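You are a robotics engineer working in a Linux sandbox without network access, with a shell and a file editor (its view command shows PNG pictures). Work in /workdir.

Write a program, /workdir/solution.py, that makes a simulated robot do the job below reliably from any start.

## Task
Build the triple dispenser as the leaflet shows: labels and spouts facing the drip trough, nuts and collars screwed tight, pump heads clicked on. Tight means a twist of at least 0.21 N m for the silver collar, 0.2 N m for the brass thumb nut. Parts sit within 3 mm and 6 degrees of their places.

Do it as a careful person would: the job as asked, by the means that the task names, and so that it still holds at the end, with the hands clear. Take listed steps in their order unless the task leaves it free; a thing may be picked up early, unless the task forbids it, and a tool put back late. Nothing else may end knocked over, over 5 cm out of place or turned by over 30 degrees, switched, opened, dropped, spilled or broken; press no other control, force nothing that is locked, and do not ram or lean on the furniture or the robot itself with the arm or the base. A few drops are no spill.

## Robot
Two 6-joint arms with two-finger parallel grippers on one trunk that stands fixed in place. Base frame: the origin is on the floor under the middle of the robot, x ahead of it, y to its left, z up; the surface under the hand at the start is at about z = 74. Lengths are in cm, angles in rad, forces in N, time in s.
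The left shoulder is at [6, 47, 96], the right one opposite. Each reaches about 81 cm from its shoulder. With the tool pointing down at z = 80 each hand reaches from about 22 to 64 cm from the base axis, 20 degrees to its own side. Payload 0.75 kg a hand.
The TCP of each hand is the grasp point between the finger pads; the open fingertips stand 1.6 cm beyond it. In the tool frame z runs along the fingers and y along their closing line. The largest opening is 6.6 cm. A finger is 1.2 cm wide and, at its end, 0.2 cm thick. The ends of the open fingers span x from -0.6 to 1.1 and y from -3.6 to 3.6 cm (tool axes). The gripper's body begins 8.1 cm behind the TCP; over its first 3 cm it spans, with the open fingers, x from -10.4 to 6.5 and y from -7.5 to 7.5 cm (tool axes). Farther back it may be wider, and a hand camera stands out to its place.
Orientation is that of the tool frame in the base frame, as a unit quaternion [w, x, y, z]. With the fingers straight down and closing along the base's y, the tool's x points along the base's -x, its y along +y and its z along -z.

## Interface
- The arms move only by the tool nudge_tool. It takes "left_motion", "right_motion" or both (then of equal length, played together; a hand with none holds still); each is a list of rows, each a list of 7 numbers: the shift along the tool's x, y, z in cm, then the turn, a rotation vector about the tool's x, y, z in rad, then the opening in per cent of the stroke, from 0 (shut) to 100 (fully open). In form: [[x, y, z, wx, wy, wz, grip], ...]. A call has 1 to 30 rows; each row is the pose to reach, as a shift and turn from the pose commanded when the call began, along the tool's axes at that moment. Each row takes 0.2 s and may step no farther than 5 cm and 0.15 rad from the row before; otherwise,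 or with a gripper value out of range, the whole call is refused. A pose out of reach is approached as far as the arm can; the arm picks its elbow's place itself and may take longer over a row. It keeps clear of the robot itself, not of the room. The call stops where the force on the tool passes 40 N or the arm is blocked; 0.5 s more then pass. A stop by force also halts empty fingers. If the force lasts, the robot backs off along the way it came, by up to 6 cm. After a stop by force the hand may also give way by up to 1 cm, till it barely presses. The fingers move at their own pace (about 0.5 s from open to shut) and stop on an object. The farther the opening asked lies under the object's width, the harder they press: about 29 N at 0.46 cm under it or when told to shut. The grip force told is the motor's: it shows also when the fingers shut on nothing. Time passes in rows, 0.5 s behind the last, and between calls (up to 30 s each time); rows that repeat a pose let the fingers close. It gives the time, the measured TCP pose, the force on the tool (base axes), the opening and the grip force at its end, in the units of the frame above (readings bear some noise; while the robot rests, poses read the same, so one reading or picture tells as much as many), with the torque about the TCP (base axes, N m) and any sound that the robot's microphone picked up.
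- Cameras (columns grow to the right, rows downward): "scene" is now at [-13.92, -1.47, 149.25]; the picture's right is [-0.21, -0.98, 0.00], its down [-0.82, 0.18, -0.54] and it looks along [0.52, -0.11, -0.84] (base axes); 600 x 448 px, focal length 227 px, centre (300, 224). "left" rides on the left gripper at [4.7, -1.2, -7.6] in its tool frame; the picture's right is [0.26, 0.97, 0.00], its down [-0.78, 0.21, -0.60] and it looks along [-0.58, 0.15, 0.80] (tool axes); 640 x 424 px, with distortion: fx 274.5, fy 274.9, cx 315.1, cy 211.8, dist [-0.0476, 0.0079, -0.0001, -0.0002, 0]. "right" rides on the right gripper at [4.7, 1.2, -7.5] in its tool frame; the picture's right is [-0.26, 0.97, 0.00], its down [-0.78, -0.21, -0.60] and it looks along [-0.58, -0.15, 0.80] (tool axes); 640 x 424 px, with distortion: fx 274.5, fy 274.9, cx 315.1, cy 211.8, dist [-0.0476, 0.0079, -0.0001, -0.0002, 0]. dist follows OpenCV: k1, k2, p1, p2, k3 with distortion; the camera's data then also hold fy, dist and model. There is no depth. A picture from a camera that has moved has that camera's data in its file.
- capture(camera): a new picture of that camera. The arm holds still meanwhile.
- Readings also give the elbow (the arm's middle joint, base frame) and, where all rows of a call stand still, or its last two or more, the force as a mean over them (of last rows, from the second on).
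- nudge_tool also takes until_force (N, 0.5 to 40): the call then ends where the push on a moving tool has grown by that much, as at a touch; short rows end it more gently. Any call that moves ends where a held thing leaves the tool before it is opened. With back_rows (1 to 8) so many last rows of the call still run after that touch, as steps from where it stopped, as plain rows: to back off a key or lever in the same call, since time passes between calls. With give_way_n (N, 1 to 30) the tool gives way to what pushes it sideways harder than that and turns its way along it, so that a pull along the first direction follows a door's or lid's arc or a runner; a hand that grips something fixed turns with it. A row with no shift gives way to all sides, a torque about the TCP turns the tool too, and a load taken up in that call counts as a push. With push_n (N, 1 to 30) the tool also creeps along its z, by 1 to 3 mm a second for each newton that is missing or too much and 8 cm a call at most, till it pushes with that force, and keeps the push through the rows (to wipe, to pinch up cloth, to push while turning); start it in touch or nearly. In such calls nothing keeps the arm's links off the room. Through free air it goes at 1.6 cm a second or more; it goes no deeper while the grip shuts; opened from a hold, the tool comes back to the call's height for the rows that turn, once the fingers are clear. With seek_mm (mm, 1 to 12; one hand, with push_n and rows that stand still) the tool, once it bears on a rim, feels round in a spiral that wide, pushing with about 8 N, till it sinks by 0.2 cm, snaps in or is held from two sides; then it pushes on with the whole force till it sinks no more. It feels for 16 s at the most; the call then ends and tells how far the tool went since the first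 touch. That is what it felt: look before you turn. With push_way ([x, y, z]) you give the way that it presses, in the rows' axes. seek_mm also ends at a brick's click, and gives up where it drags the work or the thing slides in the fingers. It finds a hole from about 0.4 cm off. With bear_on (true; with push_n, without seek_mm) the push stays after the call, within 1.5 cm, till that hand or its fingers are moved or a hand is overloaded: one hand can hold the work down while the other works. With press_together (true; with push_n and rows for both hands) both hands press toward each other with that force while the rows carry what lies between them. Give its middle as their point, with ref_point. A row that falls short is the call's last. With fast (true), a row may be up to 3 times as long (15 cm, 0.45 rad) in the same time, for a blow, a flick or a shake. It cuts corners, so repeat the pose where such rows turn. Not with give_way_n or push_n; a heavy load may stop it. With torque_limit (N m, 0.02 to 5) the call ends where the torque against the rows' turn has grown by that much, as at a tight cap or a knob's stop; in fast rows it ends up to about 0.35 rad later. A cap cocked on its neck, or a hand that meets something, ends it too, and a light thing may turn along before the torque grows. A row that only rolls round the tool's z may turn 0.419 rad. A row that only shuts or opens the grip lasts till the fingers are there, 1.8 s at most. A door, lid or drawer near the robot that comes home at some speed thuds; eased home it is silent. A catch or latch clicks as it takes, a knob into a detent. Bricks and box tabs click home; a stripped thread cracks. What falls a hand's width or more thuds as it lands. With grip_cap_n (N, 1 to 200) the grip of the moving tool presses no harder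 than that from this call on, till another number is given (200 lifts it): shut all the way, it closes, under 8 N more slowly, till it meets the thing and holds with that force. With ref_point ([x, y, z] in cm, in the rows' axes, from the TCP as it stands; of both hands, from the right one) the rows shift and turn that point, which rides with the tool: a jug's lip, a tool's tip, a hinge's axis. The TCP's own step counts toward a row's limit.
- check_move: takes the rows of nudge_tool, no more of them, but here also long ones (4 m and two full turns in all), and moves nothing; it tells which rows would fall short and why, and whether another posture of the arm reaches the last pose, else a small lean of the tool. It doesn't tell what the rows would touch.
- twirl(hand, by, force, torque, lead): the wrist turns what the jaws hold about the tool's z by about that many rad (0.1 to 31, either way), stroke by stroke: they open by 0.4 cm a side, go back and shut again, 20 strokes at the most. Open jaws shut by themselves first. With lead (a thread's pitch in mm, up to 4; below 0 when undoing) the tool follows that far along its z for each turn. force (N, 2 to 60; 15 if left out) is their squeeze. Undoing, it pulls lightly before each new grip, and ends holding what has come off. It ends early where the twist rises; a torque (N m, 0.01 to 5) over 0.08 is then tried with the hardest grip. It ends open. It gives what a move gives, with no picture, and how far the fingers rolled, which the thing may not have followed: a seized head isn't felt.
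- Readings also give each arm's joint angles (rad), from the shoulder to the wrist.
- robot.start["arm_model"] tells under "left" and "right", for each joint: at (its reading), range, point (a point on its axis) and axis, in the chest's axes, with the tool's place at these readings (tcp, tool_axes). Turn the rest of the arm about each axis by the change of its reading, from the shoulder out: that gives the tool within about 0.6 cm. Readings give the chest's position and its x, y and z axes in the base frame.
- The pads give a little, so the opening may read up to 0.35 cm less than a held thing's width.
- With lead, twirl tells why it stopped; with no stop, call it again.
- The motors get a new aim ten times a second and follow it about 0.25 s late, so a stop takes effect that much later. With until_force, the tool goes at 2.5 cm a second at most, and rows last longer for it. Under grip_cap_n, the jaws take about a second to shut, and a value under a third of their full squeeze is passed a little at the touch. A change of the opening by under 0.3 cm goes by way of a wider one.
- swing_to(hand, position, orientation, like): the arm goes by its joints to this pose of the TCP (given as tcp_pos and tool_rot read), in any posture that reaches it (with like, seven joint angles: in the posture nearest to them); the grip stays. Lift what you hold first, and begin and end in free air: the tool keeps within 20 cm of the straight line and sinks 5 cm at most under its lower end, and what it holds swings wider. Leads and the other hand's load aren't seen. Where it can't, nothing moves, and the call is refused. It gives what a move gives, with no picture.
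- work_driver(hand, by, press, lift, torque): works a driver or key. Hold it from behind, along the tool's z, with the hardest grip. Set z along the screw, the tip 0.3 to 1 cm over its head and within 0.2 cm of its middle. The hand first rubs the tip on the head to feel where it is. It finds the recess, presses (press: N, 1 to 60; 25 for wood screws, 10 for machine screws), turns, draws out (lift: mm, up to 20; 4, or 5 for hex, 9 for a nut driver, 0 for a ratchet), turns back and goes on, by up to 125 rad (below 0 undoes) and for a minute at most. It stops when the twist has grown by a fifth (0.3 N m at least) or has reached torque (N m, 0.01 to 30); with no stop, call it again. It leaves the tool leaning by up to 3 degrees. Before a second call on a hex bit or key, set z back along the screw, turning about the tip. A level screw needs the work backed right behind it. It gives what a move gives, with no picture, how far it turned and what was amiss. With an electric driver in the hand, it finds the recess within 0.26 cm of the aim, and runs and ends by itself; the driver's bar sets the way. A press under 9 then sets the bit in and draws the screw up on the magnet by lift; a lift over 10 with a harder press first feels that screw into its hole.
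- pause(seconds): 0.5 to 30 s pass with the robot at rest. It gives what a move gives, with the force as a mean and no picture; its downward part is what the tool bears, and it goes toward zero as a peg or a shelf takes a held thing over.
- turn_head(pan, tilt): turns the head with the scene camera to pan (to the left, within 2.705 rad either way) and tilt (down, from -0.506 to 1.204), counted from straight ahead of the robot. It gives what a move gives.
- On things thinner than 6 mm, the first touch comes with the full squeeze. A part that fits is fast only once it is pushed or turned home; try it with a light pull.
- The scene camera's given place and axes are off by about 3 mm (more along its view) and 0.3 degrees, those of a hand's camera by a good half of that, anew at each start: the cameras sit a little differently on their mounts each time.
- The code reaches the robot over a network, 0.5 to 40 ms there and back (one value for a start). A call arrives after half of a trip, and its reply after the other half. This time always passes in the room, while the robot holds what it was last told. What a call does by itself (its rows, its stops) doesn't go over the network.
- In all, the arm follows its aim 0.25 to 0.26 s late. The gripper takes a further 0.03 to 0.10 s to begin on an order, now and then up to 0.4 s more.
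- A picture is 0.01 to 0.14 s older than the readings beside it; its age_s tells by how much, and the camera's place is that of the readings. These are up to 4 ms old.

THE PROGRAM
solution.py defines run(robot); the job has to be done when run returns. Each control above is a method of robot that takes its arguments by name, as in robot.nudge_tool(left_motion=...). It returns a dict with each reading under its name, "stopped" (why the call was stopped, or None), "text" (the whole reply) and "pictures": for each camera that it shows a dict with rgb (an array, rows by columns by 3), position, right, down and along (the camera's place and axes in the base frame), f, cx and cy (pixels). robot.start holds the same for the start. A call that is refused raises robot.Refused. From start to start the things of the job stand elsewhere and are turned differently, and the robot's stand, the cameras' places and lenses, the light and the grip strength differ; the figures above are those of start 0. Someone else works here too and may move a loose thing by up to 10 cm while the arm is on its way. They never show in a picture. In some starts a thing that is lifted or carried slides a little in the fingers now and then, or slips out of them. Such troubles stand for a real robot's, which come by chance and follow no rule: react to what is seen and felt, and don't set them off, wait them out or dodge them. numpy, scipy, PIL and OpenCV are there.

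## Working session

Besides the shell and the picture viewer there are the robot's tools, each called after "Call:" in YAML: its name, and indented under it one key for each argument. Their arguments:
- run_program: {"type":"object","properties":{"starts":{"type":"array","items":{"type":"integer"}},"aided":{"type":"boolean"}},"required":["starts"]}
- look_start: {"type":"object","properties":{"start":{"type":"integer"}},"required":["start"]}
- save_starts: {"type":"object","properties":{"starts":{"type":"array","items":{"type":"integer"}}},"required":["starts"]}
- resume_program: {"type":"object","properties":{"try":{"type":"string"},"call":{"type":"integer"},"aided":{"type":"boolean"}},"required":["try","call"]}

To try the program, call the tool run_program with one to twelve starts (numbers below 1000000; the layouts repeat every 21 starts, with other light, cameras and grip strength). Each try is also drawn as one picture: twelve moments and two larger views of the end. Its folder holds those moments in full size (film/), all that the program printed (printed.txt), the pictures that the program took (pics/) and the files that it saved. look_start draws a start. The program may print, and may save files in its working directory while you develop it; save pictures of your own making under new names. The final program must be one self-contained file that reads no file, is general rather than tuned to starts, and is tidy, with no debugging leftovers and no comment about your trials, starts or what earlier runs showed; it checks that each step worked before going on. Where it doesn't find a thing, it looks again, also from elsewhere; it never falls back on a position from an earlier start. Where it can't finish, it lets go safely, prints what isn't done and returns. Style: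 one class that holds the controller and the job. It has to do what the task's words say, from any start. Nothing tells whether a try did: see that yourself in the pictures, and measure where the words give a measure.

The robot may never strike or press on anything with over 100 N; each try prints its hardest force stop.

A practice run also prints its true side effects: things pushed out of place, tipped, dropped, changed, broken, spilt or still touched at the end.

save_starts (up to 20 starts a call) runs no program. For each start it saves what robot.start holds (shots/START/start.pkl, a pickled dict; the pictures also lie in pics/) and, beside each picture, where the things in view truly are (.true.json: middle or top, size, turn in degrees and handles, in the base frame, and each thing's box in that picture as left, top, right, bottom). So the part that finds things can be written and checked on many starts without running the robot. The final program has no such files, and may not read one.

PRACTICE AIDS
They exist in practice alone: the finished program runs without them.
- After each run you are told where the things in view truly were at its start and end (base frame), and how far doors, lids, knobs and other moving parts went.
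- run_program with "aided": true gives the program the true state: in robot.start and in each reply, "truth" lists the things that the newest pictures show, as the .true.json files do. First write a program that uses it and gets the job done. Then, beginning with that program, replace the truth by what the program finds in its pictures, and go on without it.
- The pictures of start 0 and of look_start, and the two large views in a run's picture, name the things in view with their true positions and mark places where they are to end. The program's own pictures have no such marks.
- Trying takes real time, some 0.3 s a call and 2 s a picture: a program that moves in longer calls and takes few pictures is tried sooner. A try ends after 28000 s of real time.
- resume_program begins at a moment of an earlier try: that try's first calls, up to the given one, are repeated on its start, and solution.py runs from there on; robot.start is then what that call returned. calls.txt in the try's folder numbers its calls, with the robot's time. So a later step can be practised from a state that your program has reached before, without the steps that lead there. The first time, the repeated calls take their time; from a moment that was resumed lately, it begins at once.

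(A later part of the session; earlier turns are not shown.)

```bash
cd /workdir; cat src/k_hand.py src/l_job.py
```

```text
    # -------------------------------------------------------------- picking up and setting down

    def source(self, part):
        """The station at which a part lies."""
        T = self.world.place(part)
        poses = spins(T, 24 if part.kind.alike == 0 and abs(T[2, 2]) > 0.9 else 1)
        return Station(self.world, part, poses, max(part.seat.catches[0] + 1.4, HOVER) if part.parent else HOVER, True)

    def grasp(self, part, hold, source, lift=True):
        """Shuts a hand on a part, and lifts it."""
        world, hand, grip = self.world, hold.hand, hold.grip
        planned = world.place(part)
        tool = inv(planned) @ source.best(hold)[1] @ hold.tool
        part.misses.append((hand, planned @ tool))
        self.grip[hand] = 100 * grip.opening / OPEN
        self.travel(hand, shifted(planned @ tool, UP * HOVER))
        world.loosen(part, (0.15, 0.15, 0, 0, 0, 0.02) if part.parent is None else SEATED)
        for heights in ((HOVER - 0.7, 0.55), ()):
            self.check(hand, part)
            if norm(gap(planned, world.place(part))[:3]) > 1.5:
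                raise Trouble(f"the {part.name} stands elsewhere")
            goal = world.place(part) @ tool
            goal = shifted(goal, UP * max(TABLE - 0.05 - apply(goal, np.vstack(finger_hulls(grip.opening)))[:, 2].min(), 0))
            if heights:
                self.sink(hand, [shifted(goal, UP * height) for height in heights], 0.5)
        self.settle(hand, goal, apply(inv(tool), grip.spot), 0.08)
        if world.tool(hand)[2, 3] - goal[2, 3] > grip.room - 0.15:
            raise self.missed(part, f"the fingers do not get around the {part.name}")
        if abs(self.set_grip(hand, 0) - grip.width + 0.05) > 0.45:
            self.set_grip(hand, grip.opening)
            raise self.missed(part, f"the {part.name} was not caught")
        T, tool = world.place(part), world.tool(hand)
        part.origin, part.misses, part.doubts, part.turned = (T, part.parent), [], 0, 0.0
        if lift:
            T = stepped(T, np.r_[0, 0, 0, gap(T @ hold.lifted, T @ hold.tool)[3:]], apply(T, grip.spot))
        world.put(part, shifted(T, -tool[:3, 1] * apply(inv(tool) @ T, grip.spot)[1]), hand, np.zeros(6))
        world.loosen(part, (0.08, 0.03, 0.05, 0.015, 0.02, 0.02), tool)
        part.grip = grip
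        if lift:
            self.rise(hand, source.rise)

    def goal_for(self, part, T, height=0.0):
        """The tool's pose that holds its load at a height over T, turned as little as the load's shape allows."""
        now = self.world.place(part)
        spin = wrap(yaw_of(inv(T) @ now), 2 * np.pi / part.kind.alike if part.kind.alike else 1e-9)
        T = T @ pose(rot=turn((0, 0, yaw_of(inv(T) @ now) - spin)))
        return shifted(T, UP * height) @ inv(part.local)

    def handiest(self, part, poses, height):
        """The one of the poses to which the load is best brought from a height over it."""
        hold = Hold(part.parent, part.grip, inv(part.local), inv(part.local))
        T = Station(self.world, part, poses, height).best(hold)[1]
        return min(poses, key=lambda T: strain(hold.hand, shifted(T @ hold.tool, UP * height), 60.4)) if T is None else T

    def release(self, part, T, parent=None):
        """Opens the hand on a part that now stands at T."""
        hand = part.parent
        self.relax(hand)
        self.world.put(part, T, parent, STANDING if parent is None else SEATED)
        self.set_grip(hand, part.grip.loose)

    def set_down(self, part, poses):
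        hand, T = part.parent, self.handiest(part, poses, 1.8)
        self.travel(hand, shifted(T, 1.8 * UP) @ inv(part.local))
        self.look(hand)
        for height in (-0.25, -0.7):
            if self.lower(part, T, height):
                break
        now = self.world.place(part)
        self.release(part, standing(*apply(now, part.shape.middle)[:2], yaw_of(now)))
        if T[2, 2] < 0.99:
            self.follow(hand, [self.world.tool(hand) @ pose(-2.5 * UP)], 0.3, False)
        self.rise(hand)

    def right(self, part):
        """Tips a fallen part toward upright and lets go; if it lies awkwardly, it is first laid down handier."""
        world, source, fall = self.world, self.source(part), part.kind.fall_of(self.world.place(part))
        holds = [hold for hold in holds_of(part.kind, CARRYING, fall) if hold.hand in self.free_hands()]
        spots = roomy_spots(world, part)
        goals = [Station(world, part, [spot @ part.shape.tilted(fall.axis * tilt) for spot in spots]) for tilt in fall.onward]
        goals = goals or [self.target(part, part.seat)]

        def plan(start):
            plans = ((*best_hold(holds, [start, goal]), goal) for goal in goals)
            return next((found for found in plans if found[1] is not None), (np.inf, None, None))

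        cost, hold, goal = plan(source)
        if cost > 10:
            lying = [spot @ fall.rest for spot in spots]
            later = [plan(Station(world, part, [T], picking=True))[0] for T in lying]
            stops = [(then, (then, Station(world, part, [T]))) for then, T in zip(later, lying) if then < cost - 4]
            total, stop = cheapest(stops, lambda stop: stop[0] + 0.3 * best_hold(holds, [source, stop[1]])[0])
            if total < cost - 2:
                hold, goal = best_hold(holds, [source, stop[1]])[1], stop[1]
        if hold is None:
            raise Trouble(f"the fallen {part.name} is out of reach")
        part.local = source.best(hold)[1]
        self.grasp(part, hold, source)
        if fall.onward or goal not in goals:
            self.set_down(part, [goal.best(hold)[1]])
            part.dropped = True
            self.lose(part)

    def put_by(self, part, hands=HANDS, keep_out=(), target=None):
        """Moves a part to a free spot on the table from which one of the hands takes it easily, to a target if that is known."""
        world, source, holds = self.world, self.source(part), holds_of(part.kind)
        spots = free_spots(world, part, keep_out)
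        grips = np.array([T[:3, 3] for T, _ in spots]).reshape(-1, 3) + UP * (part.kind.grips[0].spot[2] + HOVER)
        first = np.min([np.maximum(reach_cost(hand, grips), best_hold([hold for hold in holds if hold.hand == hand], [source])[0])
                        for hand in HANDS], 0)
        later = np.min([reach_cost(hand, grips) for hand in hands], 0)
        own = 0.015 * np.linalg.norm(grips - world.place(part)[:3, 3], axis=1) + [0.12 * max(4.5 - left, 0) ** 2 for _, left in spots]
        onward, plans = [hold for hold in holds_of(part.kind, FITTING) if hold.hand in hands], {}

        def cost_of(k):
            station = Station(world, part, spins(spots[k][0], 2 if part.kind.alike == 2 else 24))
            cost, hold = best_hold(holds, [source, station])
            if hold is None:
                return np.inf
            plans[k] = hold, station
            again = Station(world, part, spins(station.best(hold)[1], 1 if part.kind.alike else 24), picking=True)
            return 0.5 * cost + own[k] + best_hold(onward, [again] + [target] * (target is not None), 12)[0]

        bounds = 0.5 * first + later + own + 0.6
        order = np.argsort(bounds)
        chosen = cheapest([(bounds[k], k) for k in np.r_[order[:30], order[30:1500:21]]], cost_of)[1]
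        if chosen is None:
            raise Trouble(f"there is no way to move the {part.name}")
        hold, station = plans[chosen]
        self.grasp(part, hold, source)
        self.set_down(part, station.poses)

    # -------------------------------------------------------------- fitting

    def seat_of(self, seat):
        return self.world.place(seat.parent) @ seat.local

    def target(self, part, seat):
        """The station at which a part is fitted."""
        return Station(self.world, part, spins(self.seat_of(seat), part.kind.alike or 24), seat.catches[0] + 1.2)

    def nearest_hand(self, seat):
        left, right = (norm(self.seat_of(seat)[:2, 3] - SHOULDER[hand][:2]) for hand in HANDS)
        return "right" if right < max(left, 57) else "left"

    def height(self, part, seat):
        return self.world.place(part)[2, 3] - self.seat_of(seat)[2, 3]

    def lower(self, part, T, height, speed=0.2):
        """Lowers the load to a height over the pose T; tells whether it came to bear on something."""
        levels = np.linspace(self.world.place(part)[2, 3] - T[2, 3], height, 5)[1:]
        touched = self.sink(part.parent, [self.goal_for(part, T, level) for level in levels], speed, learn=False)
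        self.jolt(part, 1.0 if touched else 0.4)
        return touched

    def witness(self, hand):
        """The other hand's camera looks at what a hand is doing on the rack."""
        if self.watching == other(hand):
            self.world.loosen(self.rack, (0.05, 0.05, 0, 0, 0, 0.003))
            self.check(other(hand), self.rack)

    def align(self, part, seat, height):
        """Holds the load exactly over its seat, by what both cameras show of the two."""
        hand = part.parent
        for again in range(3):
            if again == 1:
                self.witness(hand)
            self.look(hand)
            if again == 0:
                self.witness(hand)
            goal = self.goal_for(part, self.seat_of(seat), height)
            miss = gap(self.world.place(part), goal @ part.local)
            if norm(miss[3:5]) > 0.3:
                raise Trouble(f"the {part.name} has swung in the fingers")
            if norm(miss[:2]) < 0.07 and abs(miss[5]) < 0.008 and abs(miss[2]) < 0.3 and norm(miss[3:5]) < 0.03:
                break
            self.settle(hand, goal, part.local[:3, 3], 0.06)

    def wiggle(self, part, seat, radius, depth):
        """Lowers the load by a depth in small circles, so that it finds its way in."""
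        hand, targets = part.parent, []
        goal = self.goal_for(part, self.seat_of(seat), self.height(part, seat))
        twist = radius / max(part.kind.length, 4) * (part.kind.alike > 0)
        for k in range(1, 31):
            size, angle = min(0.3 + k / 25, 1, (30 - k) / 4), k * np.pi / 3.3
            step = size * np.r_[radius * np.cos(angle), radius * np.sin(angle), 0, 0, 0, twist * np.sin(0.62 * angle)]
            step[2] = -depth * min(k / 24, 1)
            targets.append(joints_for(hand, within_reach(hand, self.world.as_read(hand, stepped(goal, step)))))
        self.drive(hand, targets, False, until_force=30)
        self.world.loosen(self.rack, (0.1, 0.1, 0, 0, 0, 0.006))
        self.jolt(part)

    def passes(self, part, seat, level):
        """Lowers the load till it is under a level; false if it bears on something before."""
        if self.height(part, seat) > level + 2.2:
            first = self.height(part, seat) - 0.9
            if self.lower(part, self.seat_of(seat), first) or not self.seems_in(part, seat, first + 0.6):
                return False
            self.lower(part, self.seat_of(seat), level + 0.5, 0.5)
        for beyond in (0.35, 0.7):
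            touched = self.lower(part, self.seat_of(seat), level - beyond)
            if touched or self.height(part, seat) < level - 0.15:
                break
        return self.height(part, seat) < level

    def peck(self, part, seat, level):
        """Brings down a long load that has gone in with one end only, by moving it toward either end."""
        hand, home = part.parent, seat.local
        for along in (0.45, -0.45):
            self.rise(hand, 0.35, 0.4)
            seat.local = home @ pose((along, 0, 0))
            self.trim(hand, self.goal_for(part, self.seat_of(seat), self.height(part, seat)), part.local[:3, 3], 0.15)
            self.passes(part, seat, level)
            if self.ends_in(part, seat):
                return True
        return False

    def ends_in(self, part, seat):
        """Looks whether both ends of a long load are inside its seat's rim, so that it sinks home once it is let go."""
        self.witness(part.parent)
        self.look(part.parent)
        return self.height(part, seat) + part.kind.length * abs(self.world.place(part)[2, 0]) < seat.catches[-1] - 0.35

    def seems_in(self, part, seat, level):
        """Looks whether the load is upright in its seat and under a level, and has not just given way in the fingers."""
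        self.look(part.parent)
        self.witness(part.parent)
        miss = gap(self.world.place(part), self.goal_for(part, self.seat_of(seat)) @ part.local)
        return -miss[2] < level and norm(miss[:2]) < 1.0 and norm(miss[3:5]) < 0.22

    def enter(self, part, seat, catch, level):
        """Gets the load past a height at which it may catch and on to a level, each try with a slightly different aim."""
        hand, is_long = part.parent, part.kind.length > 5
        for attempt, (x, y, twist) in enumerate(AIMS):
            size = 0.12 * (1 + 0.7 * (seat.failures % 2))
            seat.local = pose(seat.spot) @ standing(size * x, size * y, size * twist / part.kind.length * (part.kind.alike > 1 or part.name in BOTTLES), 0)
            self.align(part, seat, catch + 0.65)
            if not self.lower(part, self.seat_of(seat), catch + 0.25):
                self.trim(hand, self.goal_for(part, self.seat_of(seat), self.height(part, seat)), part.local[:3, 3], 0.04)
            if is_long and attempt % 2:
                self.wiggle(part, seat, 0.2, 0.9)
            is_in = self.passes(part, seat, level)
            if part.name == "trough" and self.height(part, seat) < catch - 0.3:
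                is_in = self.ends_in(part, seat) or self.peck(part, seat, level)
            if not is_in:
                self.wiggle(part, seat, 0.25 + 0.15 * (attempt % 2), 0.4)
                is_in = self.passes(part, seat, level)
                if part.name == "trough" and self.height(part, seat) < catch - 0.3:
                    is_in = self.ends_in(part, seat)
            if is_in and seat.thread and catch == seat.catches[-1]:
                is_in = self.seems_in(part, seat, level + 0.03 * attempt)
            if is_in:
                break
            self.rise(hand, max(catch + 0.8 - self.height(part, seat), 0.6) + 0.8 * is_long)
        else:
            seat.failures += 1
            raise Trouble(f"the {part.name} does not go in")
        seat.local = pose(seat.spot)

    def insert(self, part, seat):
        """Lowers the load into its seat and lets go of it there."""
        hand, over = part.parent, seat.catches[0] + 1.2
        seat.local, self.snapped = pose(seat.spot), False
        T = self.handiest(part, spins(self.seat_of(seat), part.kind.alike or 24), over)
        self.travel(hand, shifted(T, UP * over) @ inv(part.local))
        self.watch(other(hand), T[:3, 3] + UP * seat.catches[0], T @ inv(part.local))
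        for catch in seat.catches:
            if self.height(part, seat) > catch + 1.5:
                self.lower(part, self.seat_of(seat), catch + 0.9, 0.5)
            self.enter(part, seat, catch, seat.thread + 0.3 if catch == seat.catches[-1] else catch - 0.35)
< truncated lines 272-308 >
...elf.source(part)
                cost, hold = best_hold(holds, [source, target], np.inf if part.name == "pump" else least + detour)
                if hold is not None and (cost < least + detour or part.name == "pump"):
                    return self.grasp(part, hold, source)
            if part.name != "pump":
                self.uncover(part)
                self.put_by(part, [hand for hand in HANDS if costs[hand] < least + 1.2], target=target)
        raise Trouble(f"the {part.name} cannot be brought to its place")

    # -------------------------------------------------------------- screwing

    def around(self, hand, part, roll, above=0.0):
        """The upright tool pose, with the last joint at roll, whose pads flank a threaded part."""
        T = pose(self.world.place(part)[:3, 3] + UP * (TIP + 0.3 + above), DOWN)
        q = joints_for(hand, self.world.as_read(hand, T))
        return T @ pose(rot=turn((0, 0, roll - q[5]))) @ pose((-0.05, 0, 0))

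    def stroke(self, hand, part, seat, by, force, pace, limit):
        """Grips a threaded part, turns it and lets go; tells whether the twist reached the limit."""
        world, grip = self.world, part.kind.grips[0]
        if abs(self.joints(hand)[5] + by) > ROLL + 0.1:
            self.roll(hand, -np.sign(by) * ROLL)
        world.loosen(self.rack, (0.15, 0.15, 0, 0, 0, 0.008))
        self.check(hand, self.rack)
        goal = self.around(hand, part, self.joints(hand)[5])
        self.settle(hand, goal, np.zeros(3))
        if world.tool(hand)[2, 3] - goal[2, 3] > 0.55:
            raise self.missed(part, f"the fingers do not get around the {part.name}")
        if abs(self.set_grip(hand, 0, force) - grip.width + 0.1) > 0.4:
            raise self.missed(part, f"the {part.name} was not caught on its thread")
        part.doubts = 0
        if part.turned < 5 and by > 0:
            self.follow(hand, [shifted(world.tool(hand), -UP * (0.1 + seat.pitch / 2))], 0.4, False, until_force=30)
        start = self.joints(hand)[5]
        stopped = self.roll(hand, start + by, pace, torque_limit=limit)
        turned = self.joints(hand)[5] - start
        sunk = min(seat.pitch * turned / (2 * np.pi), max(self.height(part, seat), 0))
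        part.turned, part.local = part.turned + turned, shifted(part.local, -UP * sunk)
        world.loosen(part, (0, 0, sunk / 3, 0, 0, 0))
        self.set_grip(hand, grip.width + 1.5)
        if hand in self.adrift:
            self.anchor(hand)
        self.trim(hand, self.around(hand, part, self.joints(hand)[5]), np.zeros(3), 0.35)
        return "torque" in stopped

    def screw(self, part, seat):
        """Runs a threaded part down, fast at first, and tightens it with the hardest grip."""
        hand = self.nearest_hand(seat)
        self.grip[hand] = 100 * (part.kind.grips[0].width + 1.5) / OPEN
        self.travel(hand, self.around(hand, part, -ROLL, HOVER))
        self.watch(other(hand), self.seat_of(seat)[:3, 3], self.around(hand, part, 0))
        self.witness(hand)
        self.look(hand)
        self.sink(hand, [self.around(hand, part, -ROLL, above) for above in (HOVER - 0.7, 0)], 0.5)
        travel, tight = 2 * np.pi * seat.thread / seat.pitch, False
        for _ in range(int(travel / ROLL / 2) + 7):
            if part.turned < travel - 8.5:
                binds = self.stroke(hand, part, seat, 2 * ROLL, 200 if part.turned > 5 else 15, 0.41, 0.18)
            else:
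                binds = self.stroke(hand, part, seat, 2 * ROLL, 200, 0.19, 0.18)
            if binds or part.turned > travel + 2:
                tight = any(self.stroke(hand, part, seat, 0.7, 200, 0.05, limit) for limit in TIGHT)
                if tight:
                    break
        self.rise(hand, HOVER + 2)
        self.witness(hand)
        self.look(hand)
        if not tight or self.height(part, seat) > 0.35:
            raise Trouble(f"the {part.name} does not get tight")

    # -------------------------------------------------------------- the job

    def persist(self, action, *args):
        """Tries an action anew after each trouble."""
        for left in range(9, -1, -1):
            try:
                self.mend()
                return action(*args)
            except Trouble as trouble:
                self.recover(trouble)
                if not left:
                    raise

    def mend(self):
        """Finds lost parts again, frees the hands and stands up parts that have fallen over."""
        world = self.world
        for _ in range(7):
            while self.lost:
                self.seek(self.lost[0])
            for part in world.parts:
                if part.parent in HANDS and part.name != "pump":
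                    self.put_down(part)
            fallen = [part for part in world.parts if part.parent is None and part.kind.fall_of(world.place(part))]
            if not fallen:
                return
            self.right(fallen[0])
        raise Trouble(f"the {fallen[0].name} does not stay upright")

    def recover(self, trouble):
        """Tells of a trouble and takes the hands away from what they were at."""
        print(f"Trouble: {trouble}.")
        for hand in HANDS:
            if self.world.load(hand) is None and self.grip[hand] == 0:
                self.set_grip(hand, self.world.readings[hand].width + 1.0)
            if hand != self.watching and self.world.tool(hand)[2, 3] < TABLE + 22:
                self.rise(hand, HOVER)

    def rack_home(self):
        """Where the rack has to stand for the arms to reach all its seats from straight above, and to get in front of it."""
        yaw = np.copysign(np.pi / 2, yaw_of(self.world.place(self.rack)))
        for x in np.arange(38.5, 41, 0.5):
            home = standing(x, np.sqrt(55.3 ** 2 - (x - 6) ** 2) - 54, yaw) @ pose((0, -ROW, 0))
            if self.world.from_edge(apply(home, self.rack.shape.skin)[:, :2]).min() > 2.5:
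                break
        return home

    def in_the_way(self, thing, lane, margin):
        """The things on the table that a thing would come near on a lane."""
        world = self.world
        room = Room(world, None, world.parts, [(thing.shape, T) for T in lane[1:]])
        return [part for part in world.parts if part is not thing and part.parent is None
                and room.distance(apply(world.place(part), part.shape.skin), table=False).min() < margin]

    def shove(self, thing, home, margin=1.5):
        """Clears a lane and slides a big thing along it."""
        drags = 0
        for _ in range(14):
            T = self.world.place(thing)
            way = gap(T, home)
            if norm(way[:2]) < 1.3 + 0.4 * drags and abs(way[5]) < 0.12 + 0.03 * drags:
                return
            lane = [stepped(T, way * share) for share in np.linspace(0, 1, 7)]
            blocking = [part for part in self.in_the_way(thing, lane, margin) if part.name not in FURNITURE + ("bar",)]
            if blocking:
                part = max(blocking, key=lambda part: part.shape.box[1][2])
                self.put_by(part, ["right"] if part.name in ("collar", "head") else HANDS, [(thing.shape, at) for at in lane])
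            else:
                self.drag(thing, lane)
                drags += 1
        raise Trouble(f"the {thing.name} does not get to its place")

    def uncover(self, part):
        """Slides the pumps' stand aside if it keeps the hands from a part, and draws a far bar nearer on its rest."""
        world = self.world
        stand, rest = world.named("stand")[0], world.named("rest")[0]
        if norm(gap(stand.local, world.place(part))[:2]) < 22:
            for radius, bearable in ((3.6, 6), (8.5, 19)):
                self.ease(part, stand, [shifted(self.stand_at, radius * way[:3, 0]) for way in spins(pose(), 12)], bearable)
        if part.name == "bar" and norm(gap(world.place(rest), world.place(part))[:2]) < 1.5:
            self.ease(part, part, [shifted(world.place(part) @ pose((by, 0, 0)), (-1.5, 0, 0)) for by in (-4, 4)], 5)

    def ease(self, part, thing, poses, bearable):
        """If a part is hard to pick up, slides a thing to the pose that helps most."""
        def effort(T):
            local, thing.local = thing.local, T
            cost = best_hold(holds_of(part.kind), [self.source(part)])[0]
            thing.local = local
            return min(cost, 20)

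        if effort(thing.local) > bearable:
            options = [(effort(thing.local) - 1.5, None)]
            for T in poses:
                blocking = [near for near in self.in_the_way(thing, [T, T], 0.6) if near.name != "rest" or thing is not part]
                if not any(near is part or near.name in FURNITURE for near in blocking):
                    options.append((effort(T) + len(blocking), T))
            T = min(options, key=lambda option: option[0])[1]
            if T is not None:
                self.shove(thing, T, 0.6)

    def drag(self, thing, lane):
        """Slides a thing along a lane, as far as one hand can."""
        world, source = self.world, self.source(thing)
        for count in (7, 4, 2):
            hold = best_hold(holds_of(thing.kind, SLIDING), [source] + [Station(world, thing, [T], picking=True) for T in lane[1:count]])[1]
            if hold is not None:
                break
        else:
            raise Trouble(f"the {thing.name} is out of reach")
        self.grasp(thing, hold, source, False)
        hand, tools = hold.hand, [shifted(T, 0.2 * UP) @ inv(thing.local) for T in lane[1:count]]
        self.follow(hand, tools, 0.5, False, until_force=30)
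        for _ in range(2):
            miss = gap(world.tool(hand), tools[-1]) * (1, 1, 0, 0, 0, 1)
            if norm(miss[:2]) > 0.7 or abs(miss[5]) > 0.06:
                beyond = miss * min(0.7, 1.2 / norm(miss[:2]))
                self.follow(hand, [stepped(tools[-1], beyond)], 0.4, False, until_force=30)
        now = world.place(thing)
        self.release(thing, standing(*now[:2, 3], yaw_of(now), lane[0][2, 3]))
        self.rise(hand)
        self.grip[hand] = 100.0
        self.rise(hand, 7.0)
        world.loosen(thing, (0.5, 0.5, 0, 0, 0, 0.1))
        self.check(hand, thing)

    def fit(self, part, seat):
        part.seat = seat
        if part.parent is not seat.parent or not seat.filled:
            if part.parent not in HANDS:
                self.fetch(part, seat)
            self.insert(part, seat)
        if seat.thread:
            self.screw(part, seat)
        part.fitted = True

    def fill(self, name, seats):
        """Fits the parts of a name into the seats, pairing them from right to left."""
        world = self.world
        parts = sorted(world.named(name), key=lambda part: world.place(part)[1, 3])
        for part, seat in zip(parts, sorted(seats, key=lambda seat: self.seat_of(seat)[1, 3])):
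            self.persist(self.fit, part, seat)

    def find_parts(self):
        """Looks over the table, and again from elsewhere while parts are missing."""
        views = self.survey()
        for shift in (-5, 5, None):
            with self.world.looking_back():
                missing, doubtful = self.take_stock(views)
            if not missing:
                return
            if shift is not None:
                views = views[:1] + [view for hand in HANDS for view in self.sweep(hand, self.world.parts, shift)]
                views += [view for part, T in doubtful for view in self.views_of(part, T, [14 + 1.5 * part.kind.size] * 2)]
        raise Trouble("not found: " + ", ".join(missing))

    def assemble(self):
        world, rack = self.world, self.rack
        bottles = [world.named(name)[0] for name in BOTTLES]
        self.stand_at = world.place(world.named("stand")[0])
        self.persist(self.shove, rack, self.rack_home())
        self.fill("trough", [Seat(rack, (0, GUTTER, POCKET), [PLATE - POCKET])])
        self.fill("grid", [Seat(world.named("trough")[0], (0, 0, 0.28), [2.27])])
        pockets = [Seat(rack, (k * PITCH, ROW, POCKET), [PLATE - POCKET]) for k in (-1, 0, 1)]
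        for name, seat in sorted(zip(BOTTLES, pockets), key=lambda pair: self.seat_of(pair[1])[1, 3]):
            self.fill(name, [seat])
        self.fill("sleeve", [Seat(rack, (x, ROW, PLATE), [ROD_TOP - PLATE]) for x in (-ROD, ROD)])
        self.fill("bar", [Seat(rack, (0, ROW, DECK - BAR), [POCKET + BOTTLE - DECK + BAR, ROD_TOP - DECK + BAR])])
        self.fill("nut", [Seat(rack, (x, ROW, DECK), [ROD_TOP - DECK], 0.78, 0.125) for x in (-ROD, ROD)])
        self.fill("pump", [Seat(bottle, (0, 0, BOTTLE - FLANGE), [FLANGE, 2.55]) for bottle in bottles])
        self.fill("collar", [Seat(bottle, (0, 0, 11.2), [4.75, 3.1, 1.55], 0.85, 0.4) for bottle in bottles])
        self.fill("head", [Seat(bottle, (0, 0, 14.95), [1.0], clicks=True) for bottle in bottles])
        self.persist(self.return_stand)

    def return_stand(self):
        """Slides the pumps' stand back if it has been moved far."""
        for stand in self.world.named("stand"):
            if self.stand_at is not None and norm(gap(self.stand_at, self.world.place(stand))[:2]) > 4.2:
                self.shove(stand, self.stand_at, 0.6)

    def put_down(self, part):
        """Puts a load where it is safe: a pump back into its stand, anything else on a free spot nearby."""
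        world, stand = self.world, self.world.named("stand")[0]
        if part.name == "pump":
            taken = [pump.local[0, 3] for pump in world.family(stand)[1:]]
            x = max(HOLES, key=lambda x: min((abs(x - at) for at in taken), default=0))
            self.insert(part, Seat(stand, (x, 0, STAND - FLANGE), [FLANGE]))
        else:
            self.set_down(part, roomy_spots(world, part))

    def empty(self, hand):
        """Puts a hand's load down, at the worst straight under the hand."""
        part = self.world.load(hand)
        if part is not None:
            with suppress(Trouble):
                self.put_down(part)
        if self.world.load(hand) is not None:
            now = self.world.tool(hand)
            self.sink(hand, [shifted(now, UP * (TABLE - self.world.place(part)[2, 3] - 0.5))], 0.4)
            self.release(part, self.world.place(part))
            self.rise(hand)

    def work(self):
        """Does the job, clears the hands and tells what is not done."""
        try:
            self.find_parts()
            self.assemble()
        except (Trouble, self.robot.Refused) as trouble:
            print(f"Giving up: {trouble}.")
        for action, *args in ((self.empty, "left"), (self.empty, "right"), (self.return_stand,), (self.park, "left"), (self.park, "right")):
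            with suppress(Trouble, self.robot.Refused):
                action(*args)
        left = {name: count - sum(part.fitted for part in self.world.named(name)) for name, count in NEEDED.items()}
        undone = [f"{count} x {name}" for name, count in left.items() if count]
        print("Not fitted: " + ", ".join(undone) if undone else "The dispenser is built.")
```

```bash
cd /workdir; sed -n 262,312p src/k_hand.py; cat src/g_find.py
```

```text
        """Lowers the load into its seat and lets go of it there."""
        hand, over = part.parent, seat.catches[0] + 1.2
        seat.local, self.snapped = pose(seat.spot), False
        T = self.handiest(part, spins(self.seat_of(seat), part.kind.alike or 24), over)
        self.travel(hand, shifted(T, UP * over) @ inv(part.local))
        self.watch(other(hand), T[:3, 3] + UP * seat.catches[0], T @ inv(part.local))
        for catch in seat.catches:
            if self.height(part, seat) > catch + 1.5:
                self.lower(part, self.seat_of(seat), catch + 0.9, 0.5)
            self.enter(part, seat, catch, seat.thread + 0.3 if catch == seat.catches[-1] else catch - 0.35)
        for depth in (0.35, 0.7, 1.1, 1.5):
            self.lower(part, self.seat_of(seat), seat.thread - depth)
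            if self.snapped or not seat.clicks:
                break
        self.release(part, self.goal_for(part, self.seat_of(seat), seat.thread) @ part.local, seat.parent)
        self.rise(hand, seat.catches[0] + 0.5 if part.name == "collar" else HOVER)
        seat.filled = self.snapped or not seat.clicks
        self.world.loosen(part, (0, 0, 0, 0, 0, 0.1 * seat.clicks))
        self.check(hand, part)
        if not seat.filled or (seat.failures < 3 and self.sits_wrong(part, seat)):
            seat.filled, seat.failures = False, seat.failures + 1
            raise Trouble(f"the {part.name} does not sit right")

    def sits_wrong(self, part, seat):
        """Whether the last view shows a head turned aside, or a part stuck above the floor of its pocket."""
        world = self.world
        if seat.clicks:
            return abs(wrap(yaw_of(world.place(part)) - yaw_of(world.place(self.rack)))) > 0.065
        if part.name not in ("trough", "grid") + BOTTLES:
            return False
        with world.on_trial():
            world.loosen(part, (0.1, 0.1, 0.25, 0.005, 0.025, 0), world.place(part))
            world.observe(self.view, world.parts, [(part, world.probe(self.view, part)[1])])
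            height = self.height(part, seat)
        return height > (0.3 if part.name in BOTTLES else 0.18)

    def fetch(self, part, seat):
        """Picks a part up in a way that suits its seat, by way of a handier spot if need be."""
        holds = holds_of(part.kind, FITTING)
        target = self.target(part, seat)
        costs = {hand: best_hold([hold for hold in holds if hold.hand == hand], [target])[0] for hand in HANDS}
        least = min(costs.values())
        if least == np.inf:
            raise Trouble(f"the place of the {part.name} is out of reach")
        for detour in (4.0, 6.0, np.inf):
            if part.name not in BOTTLES or self.label_known(part):
                source = self.source(part)
                cost, hold = best_hold(holds, [source, target], np.inf if part.name == "pump" else least + detour)
                if hold is not None and (cost < least + detour or part.name == "pump"):
                    return self.grasp(part, hold, source)
            if part.name != "pump":


# ------------------------------------------------------------------ finding things

CELL = 0.35
SURE = {"conditioner": 0.08, "head": 0.26, "nut": 0.25, "trough": 0.25, "bar": 0.27, "grid": 0.2, "collar": 0.19}
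WHOLE_TABLE = (16, 84, -66, 66)


def table_outline(view):
    """The corners of the table top, from a view of all of it."""
    image = (painted("table", view.tint) > 0.5).astype(np.uint8) * view.free
    count, labels = cv2.connectedComponents(cv2.morphologyEx(image, cv2.MORPH_OPEN, np.ones((3, 3))))
    top = labels == 1 + np.bincount(labels.ravel(), minlength=count + 1)[1:].argmax()
    spots, boxes = view.on_level(np.argwhere(top)[::3, ::-1], TABLE)[:, :2], []
    for yaw in np.radians(np.arange(-15, 15.1, 0.5)):
        rot = turn((0, 0, yaw))[:2, :2]
        (x0, y0), (x1, y1) = np.percentile(spots @ rot, (1, 99), axis=0) + [[-0.9], [0.9]]
        boxes.append(((x1 - x0) * (y1 - y0), np.array([(x0, y0), (x1, y0), (x1, y1), (x0, y1)]) @ rot.T))
    return min(boxes, key=lambda box: box[0])[1]


def stencil(kind, rest, levels):
    """The cuts through a resting shape at some levels, less a band around them, on the search grid."""
    half = int((np.linalg.norm(apply(rest, kind.shape.corners)[..., :2], axis=-1).max() + 1.5) / CELL)
    x, y = np.meshgrid(*[np.arange(-half, half + 1) * CELL] * 2, indexing="ij")
    cuts = [kind.shape.distance(apply(inv(rest), np.c_[x.ravel(), y.ravel(), np.full(x.size, level)])) for level in levels]
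    inside = np.min(cuts, 0).reshape(x.shape) < 0.03
    away = ndimage.distance_transform_edt(~inside) * CELL
    band = (away > 0.4) & (away < 1.3)
    return (inside / max(inside.sum(), 1) - band / band.sum()).astype(np.float32)


class Search:
    """Looks for kinds of things in several views at once, leaving out what is known.

    They are sought on the table, or on a higher floor where known things would bear them.
    """

    def __init__(self, world, views, area=WHOLE_TABLE, without=(), floor=TABLE):
        self.views, self.floor = views, floor
        self.x, self.y = np.meshgrid(np.arange(area[0], area[1], CELL), np.arange(area[2], area[3], CELL), indexing="ij")
        self.roofs = [np.zeros(view.free.shape, np.float32) for view in views]
        self.known, self.room, self.borne = [], np.full(self.x.shape, 2.0), np.full(self.x.shape, floor == TABLE)
        self.inside = world.from_edge(np.stack([self.x, self.y], -1))
        self.reached = np.hypot(self.x - SHOULDER["left"][0], np.abs(self.y) - SHOULDER["left"][1]) < 77
        for part in world.parts:
            if part not in without:
                self.leave_out(part.shape, world.place(part))

    def leave_out(self, shape, T):
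        self.known.append((shape, T))
        near = np.hypot(self.x - T[0, 3], self.y - T[1, 3]) < norm(np.abs(shape.box).max(0)) + 2
        under, over = (shape.distance(apply(inv(T), np.c_[self.x[near], self.y[near], np.full(near.sum(), self.floor + up)]))
                       for up in (-0.2, 0.15 if self.floor == TABLE else 1.6))
        self.borne[near] |= under < 0.1
        self.room[near] = np.minimum(self.room[near], over)
        for view, roof in zip(self.views, self.roofs):
            own = np.zeros_like(roof)
            for corners in sorted(apply(T, shape.corners), key=lambda c: c[:, 2].max()):
                view.cover(own, corners, float(corners[:, 2].max()), 1)
            np.maximum(roof, own, out=roof)

    def paint_map(self, paint, level):
        """How much of a paint the views show at each cell of a level over the floor."""
        size = self.x.shape[::-1]
        few = [cv2.resize(axis, (size[0] // 8 + 2, size[1] // 8 + 2), interpolation=cv2.INTER_LINEAR) for axis in (self.x, self.y)]
        cells = np.c_[few[0].ravel(), few[1].ravel(), np.full(few[0].size, self.floor + level)]
        total, weight = np.zeros(self.x.shape, np.float32), np.float32(0.05)
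        for view, roof in zip(self.views, self.roofs):
            local = apply(inv(view.T), cells)
            sharp = np.minimum(view.focal[0] / np.maximum(local[:, 2], 1) / 8, 1.5) * (local[:, 2] > 2)
            pixels, sharp = (cv2.resize(values.astype(np.float32).reshape(few[0].shape + (-1,)), size)
                             for values in (view.pixels(local), sharp))
            clear = sharp * view.sample(view.free, pixels) * (view.sample(roof, pixels) < self.floor + level - 0.6)
            total, weight = total + clear * painted(paint, view.sample(view.tint, pixels)), weight + clear
        return (total / weight).astype(np.float32)

    def candidates(self, kind, rest, count):
        """The likeliest poses by colour alone, and the step between the turns that were tried."""
        if rest[2, 2] > 0.9:
            levels = rest[2, 3] + kind.levels
            stencils = [stencil(kind, rest, [level]) for level in levels]
        else:
            levels, stencils = apply(rest, kind.shape.middle)[2:], [stencil(kind, rest, np.arange(0.1, 5, 0.2))]
        room = self.room if rest[2, 2] < 0.9 or rest[2, 3] == 0 else 2.0
        from_edge, from_shadows = (0.5, 1.0) if rest[2, 2] > 0.9 else (2.5, 1.5)
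        vacant = (self.inside > from_edge) & (room > from_shadows * (kind.name == "head"))
        maps = [self.paint_map(kind.paint, level) * vacant for level in levels]
        first, last = kind.turns if abs(rest[2, 2]) > 0.9 else (0, 2 * np.pi)
        step = np.clip(3.5 / (len(stencils[0]) * CELL), 0.1, 0.26)
        best, yaws = np.full(self.x.shape, -1, np.float32), np.zeros(self.x.shape)
        for yaw in np.arange(first, last + 0.01, step):
            score = 0
            for image, cut in zip(maps, stencils):
                spin = cv2.getRotationMatrix2D((len(cut) // 2,) * 2, np.degrees(yaw), 1)
                score = score + cv2.filter2D(image, -1, cv2.warpAffine(cut, spin, cut.shape), borderType=cv2.BORDER_CONSTANT)
            yaws[score > best] = yaw
            best = np.maximum(best, score)
        best = best / len(levels) * (self.inside > 0) * (room > 0.7) * self.borne * (self.reached | (not kind.grips))
        peaks = np.argwhere((best == ndimage.maximum_filter(best, 9)) & (best > 0.08))
        peaks = sorted(map(tuple, peaks), key=lambda p: -best[p])[:count]
        return [(best[p], standing(self.x[p], self.y[p], yaws[p], self.floor) @ rest) for p in peaks], step

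    def confirm(self, kind, T, twist, span=1.0):
        """The edge contrast that the best views show for a thing near T, and where they show it."""
        seen = [outline(view, kind.shape, T)[3].sum() * view.focal[0] / norm(T[:3, 3] - view.T[:3, 3]) for view in self.views]
        scores, steps, weights = [], [], []
        for k in np.argsort(seen)[::-1][:4]:
            view = self.views[k]
            if seen[k] > 0.2 * max(seen):
                edges = outline(view, kind.shape, T, self.known)
                score, at = slide(view, kind, T, span, twist, edges)
                scores.append(score)
                steps.append(gap(T, at))
                weights.append(edges[3].sum() * view.focal[0] / norm(T[:3, 3] - view.T[:3, 3]) + 1e-6)
        if not scores:
            return 0.0, T
        return np.average(scores, weights=weights), stepped(T, np.average(steps, 0, weights * (np.array(scores) + 0.01) ** 4))

    def crossed(self, kind, T, span, twist):
        """The edge contrast of a thing near T at any height, and its pose where the lines of sight to it cross."""
        middle, across, total, scores, twists = apply(T, kind.shape.middle), 0.004 * np.eye(3), np.zeros(3), [], []
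        for view in self.views:
            score, at = slide(view, kind, T, span, twist, outline(view, kind.shape, T, self.known))
            seems = apply(at, kind.shape.middle)
            ray = (seems - view.T[:3, 3]) / norm(seems - view.T[:3, 3])
            weight = score * (np.eye(3) - np.outer(ray, ray))
            across, total = across + weight, total + weight @ (seems - middle)
            scores.append(score + 1e-6)
            twists.append(gap(T, at)[5])
        return np.mean(scores), stepped(T, np.r_[np.linalg.solve(across, total), 0, 0, np.average(twists, 0, scores)], middle)

    def leaning(self, kind, T):
        """The pose of a thing found at T, tilted if that fits the views better and something is there to lean on."""
        if kind.size < 4 or kind.name in FURNITURE or self.clearance(kind, T) > 2:
            return T
        at = T
        for size, count, span, twist in ((0.09, 4, 1.6, 0.2), (0.05, 2, 0.5, 0.12), (0.02, 2, 0.25, 0.06)):
            tilts = size * np.array(list(product(range(-count, count + 1), repeat=2)))
            tries = [stepped(at, np.r_[0, 0, 0, tilt, 0], apply(at, kind.shape.middle)) for tilt in tilts if norm(tilt) < size * (count + 0.5)]
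            score, at = max((self.crossed(kind, way, span, twist) for way in tries), key=lambda find: find[0])
        leans = norm(gap(T, at)[3:5]) > 0.06 and self.clearance(kind, at) < 0.7 and apply(at, kind.shape.skin)[:, 2].min() > TABLE - 0.5
        return at if leans and score > max(self.crossed(kind, T, 0.4, 0.1)[0], 0.5) + 0.045 else T

    def clearance(self, kind, T):
        """How far a thing at T is from what is known; less than nothing where they overlap."""
        return min(shape.distance(apply(inv(at) @ T, kind.shape.skin)).min() for shape, at in self.known)

    def shows_paint(self, kind, T):
        """How much of a thing at T has its paint in the views."""
        middle, samples = kind.shape.middle, [np.zeros(3)]
        points = apply(T, middle + 0.8 * (kind.shape.skin - middle))
        for view in self.views:
            shown = view.shows(view.project(points))
            for shape, at in self.known:
                shown &= ~shape.hides(apply(inv(at), view.T[:3, 3]), apply(inv(at), points))
            samples.append(painted(kind.paint, view.sample(view.tint, view.project(points)))[shown])
        return np.concatenate(samples).mean()

    def likelier(self, kind, one, another):
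        """Whether the edges that only one pose would show are clearer than those that only another would."""
        total = 0.0
        for view in self.views:
            poses = [slide(view, kind, T, 0.5, 0.05, outline(view, kind.shape, T, self.known))[1] for T in (one, another)]
            edges = [outline(view, kind.shape, T, self.known) for T in poses]
            for sign, (_, pixels, normals, _), rival in zip((1, -1), edges, edges[::-1]):
                only = cdist(pixels, rival[1]).min(1, initial=99) > 0.2 * view.focal[0] / norm(one[:3, 3] - view.T[:3, 3])
                if only.any():
                    offsets, clear = view.nearest_edges(pixels[only], normals[only], 1.5)
                    total += sign * (clear * (np.abs(offsets) < 1.3) - 0.45).sum()
        return total > 0

    def find(self, kind, count=1, rests=(np.eye(4),)):
        """Likely (score, pose) of a kind in any of the rests, best first; a score over 1 is that of a thing that is there."""
        scored, chosen, middle, apart = [], [], kind.shape.middle, 6 if kind.name in BOTTLES else 2
        for rest in rests:
            candidates, step = self.candidates(kind, rest, count + 3)
            for colour, T in candidates:
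                if colour >= 0.35 * candidates[min(count, len(candidates)) - 1][0]:
                    doubts = kind.doubts if abs(rest[2, 2]) > 0.9 else (0, 180)
                    ways = [stepped(T, np.r_[0, 0, 0, 0, 0, np.radians(yaw)], apply(T, middle)) for yaw in doubts]
                    edge, T = max((self.confirm(kind, way, step) for way in ways), key=lambda c: c[0])
                    if self.floor == TABLE or self.clearance(kind, T) > -0.45:
                        scored.append((np.sqrt(colour) * edge ** 2 / SURE.get(kind.name, 0.17), T))
        for score, T in sorted(scored, key=lambda c: -c[0]):
            rival = next((entry for entry in chosen if norm((apply(T, middle) - apply(entry[1], middle))[:2]) < apart), None)
            if rival is None:
                chosen.append([score, T])
            elif score > 0.6 * rival[0] and T[2, :3] @ rival[1][2, :3] < 0.95 and self.likelier(kind, T, rival[1]):
                rival[1] = T
        return chosen
```

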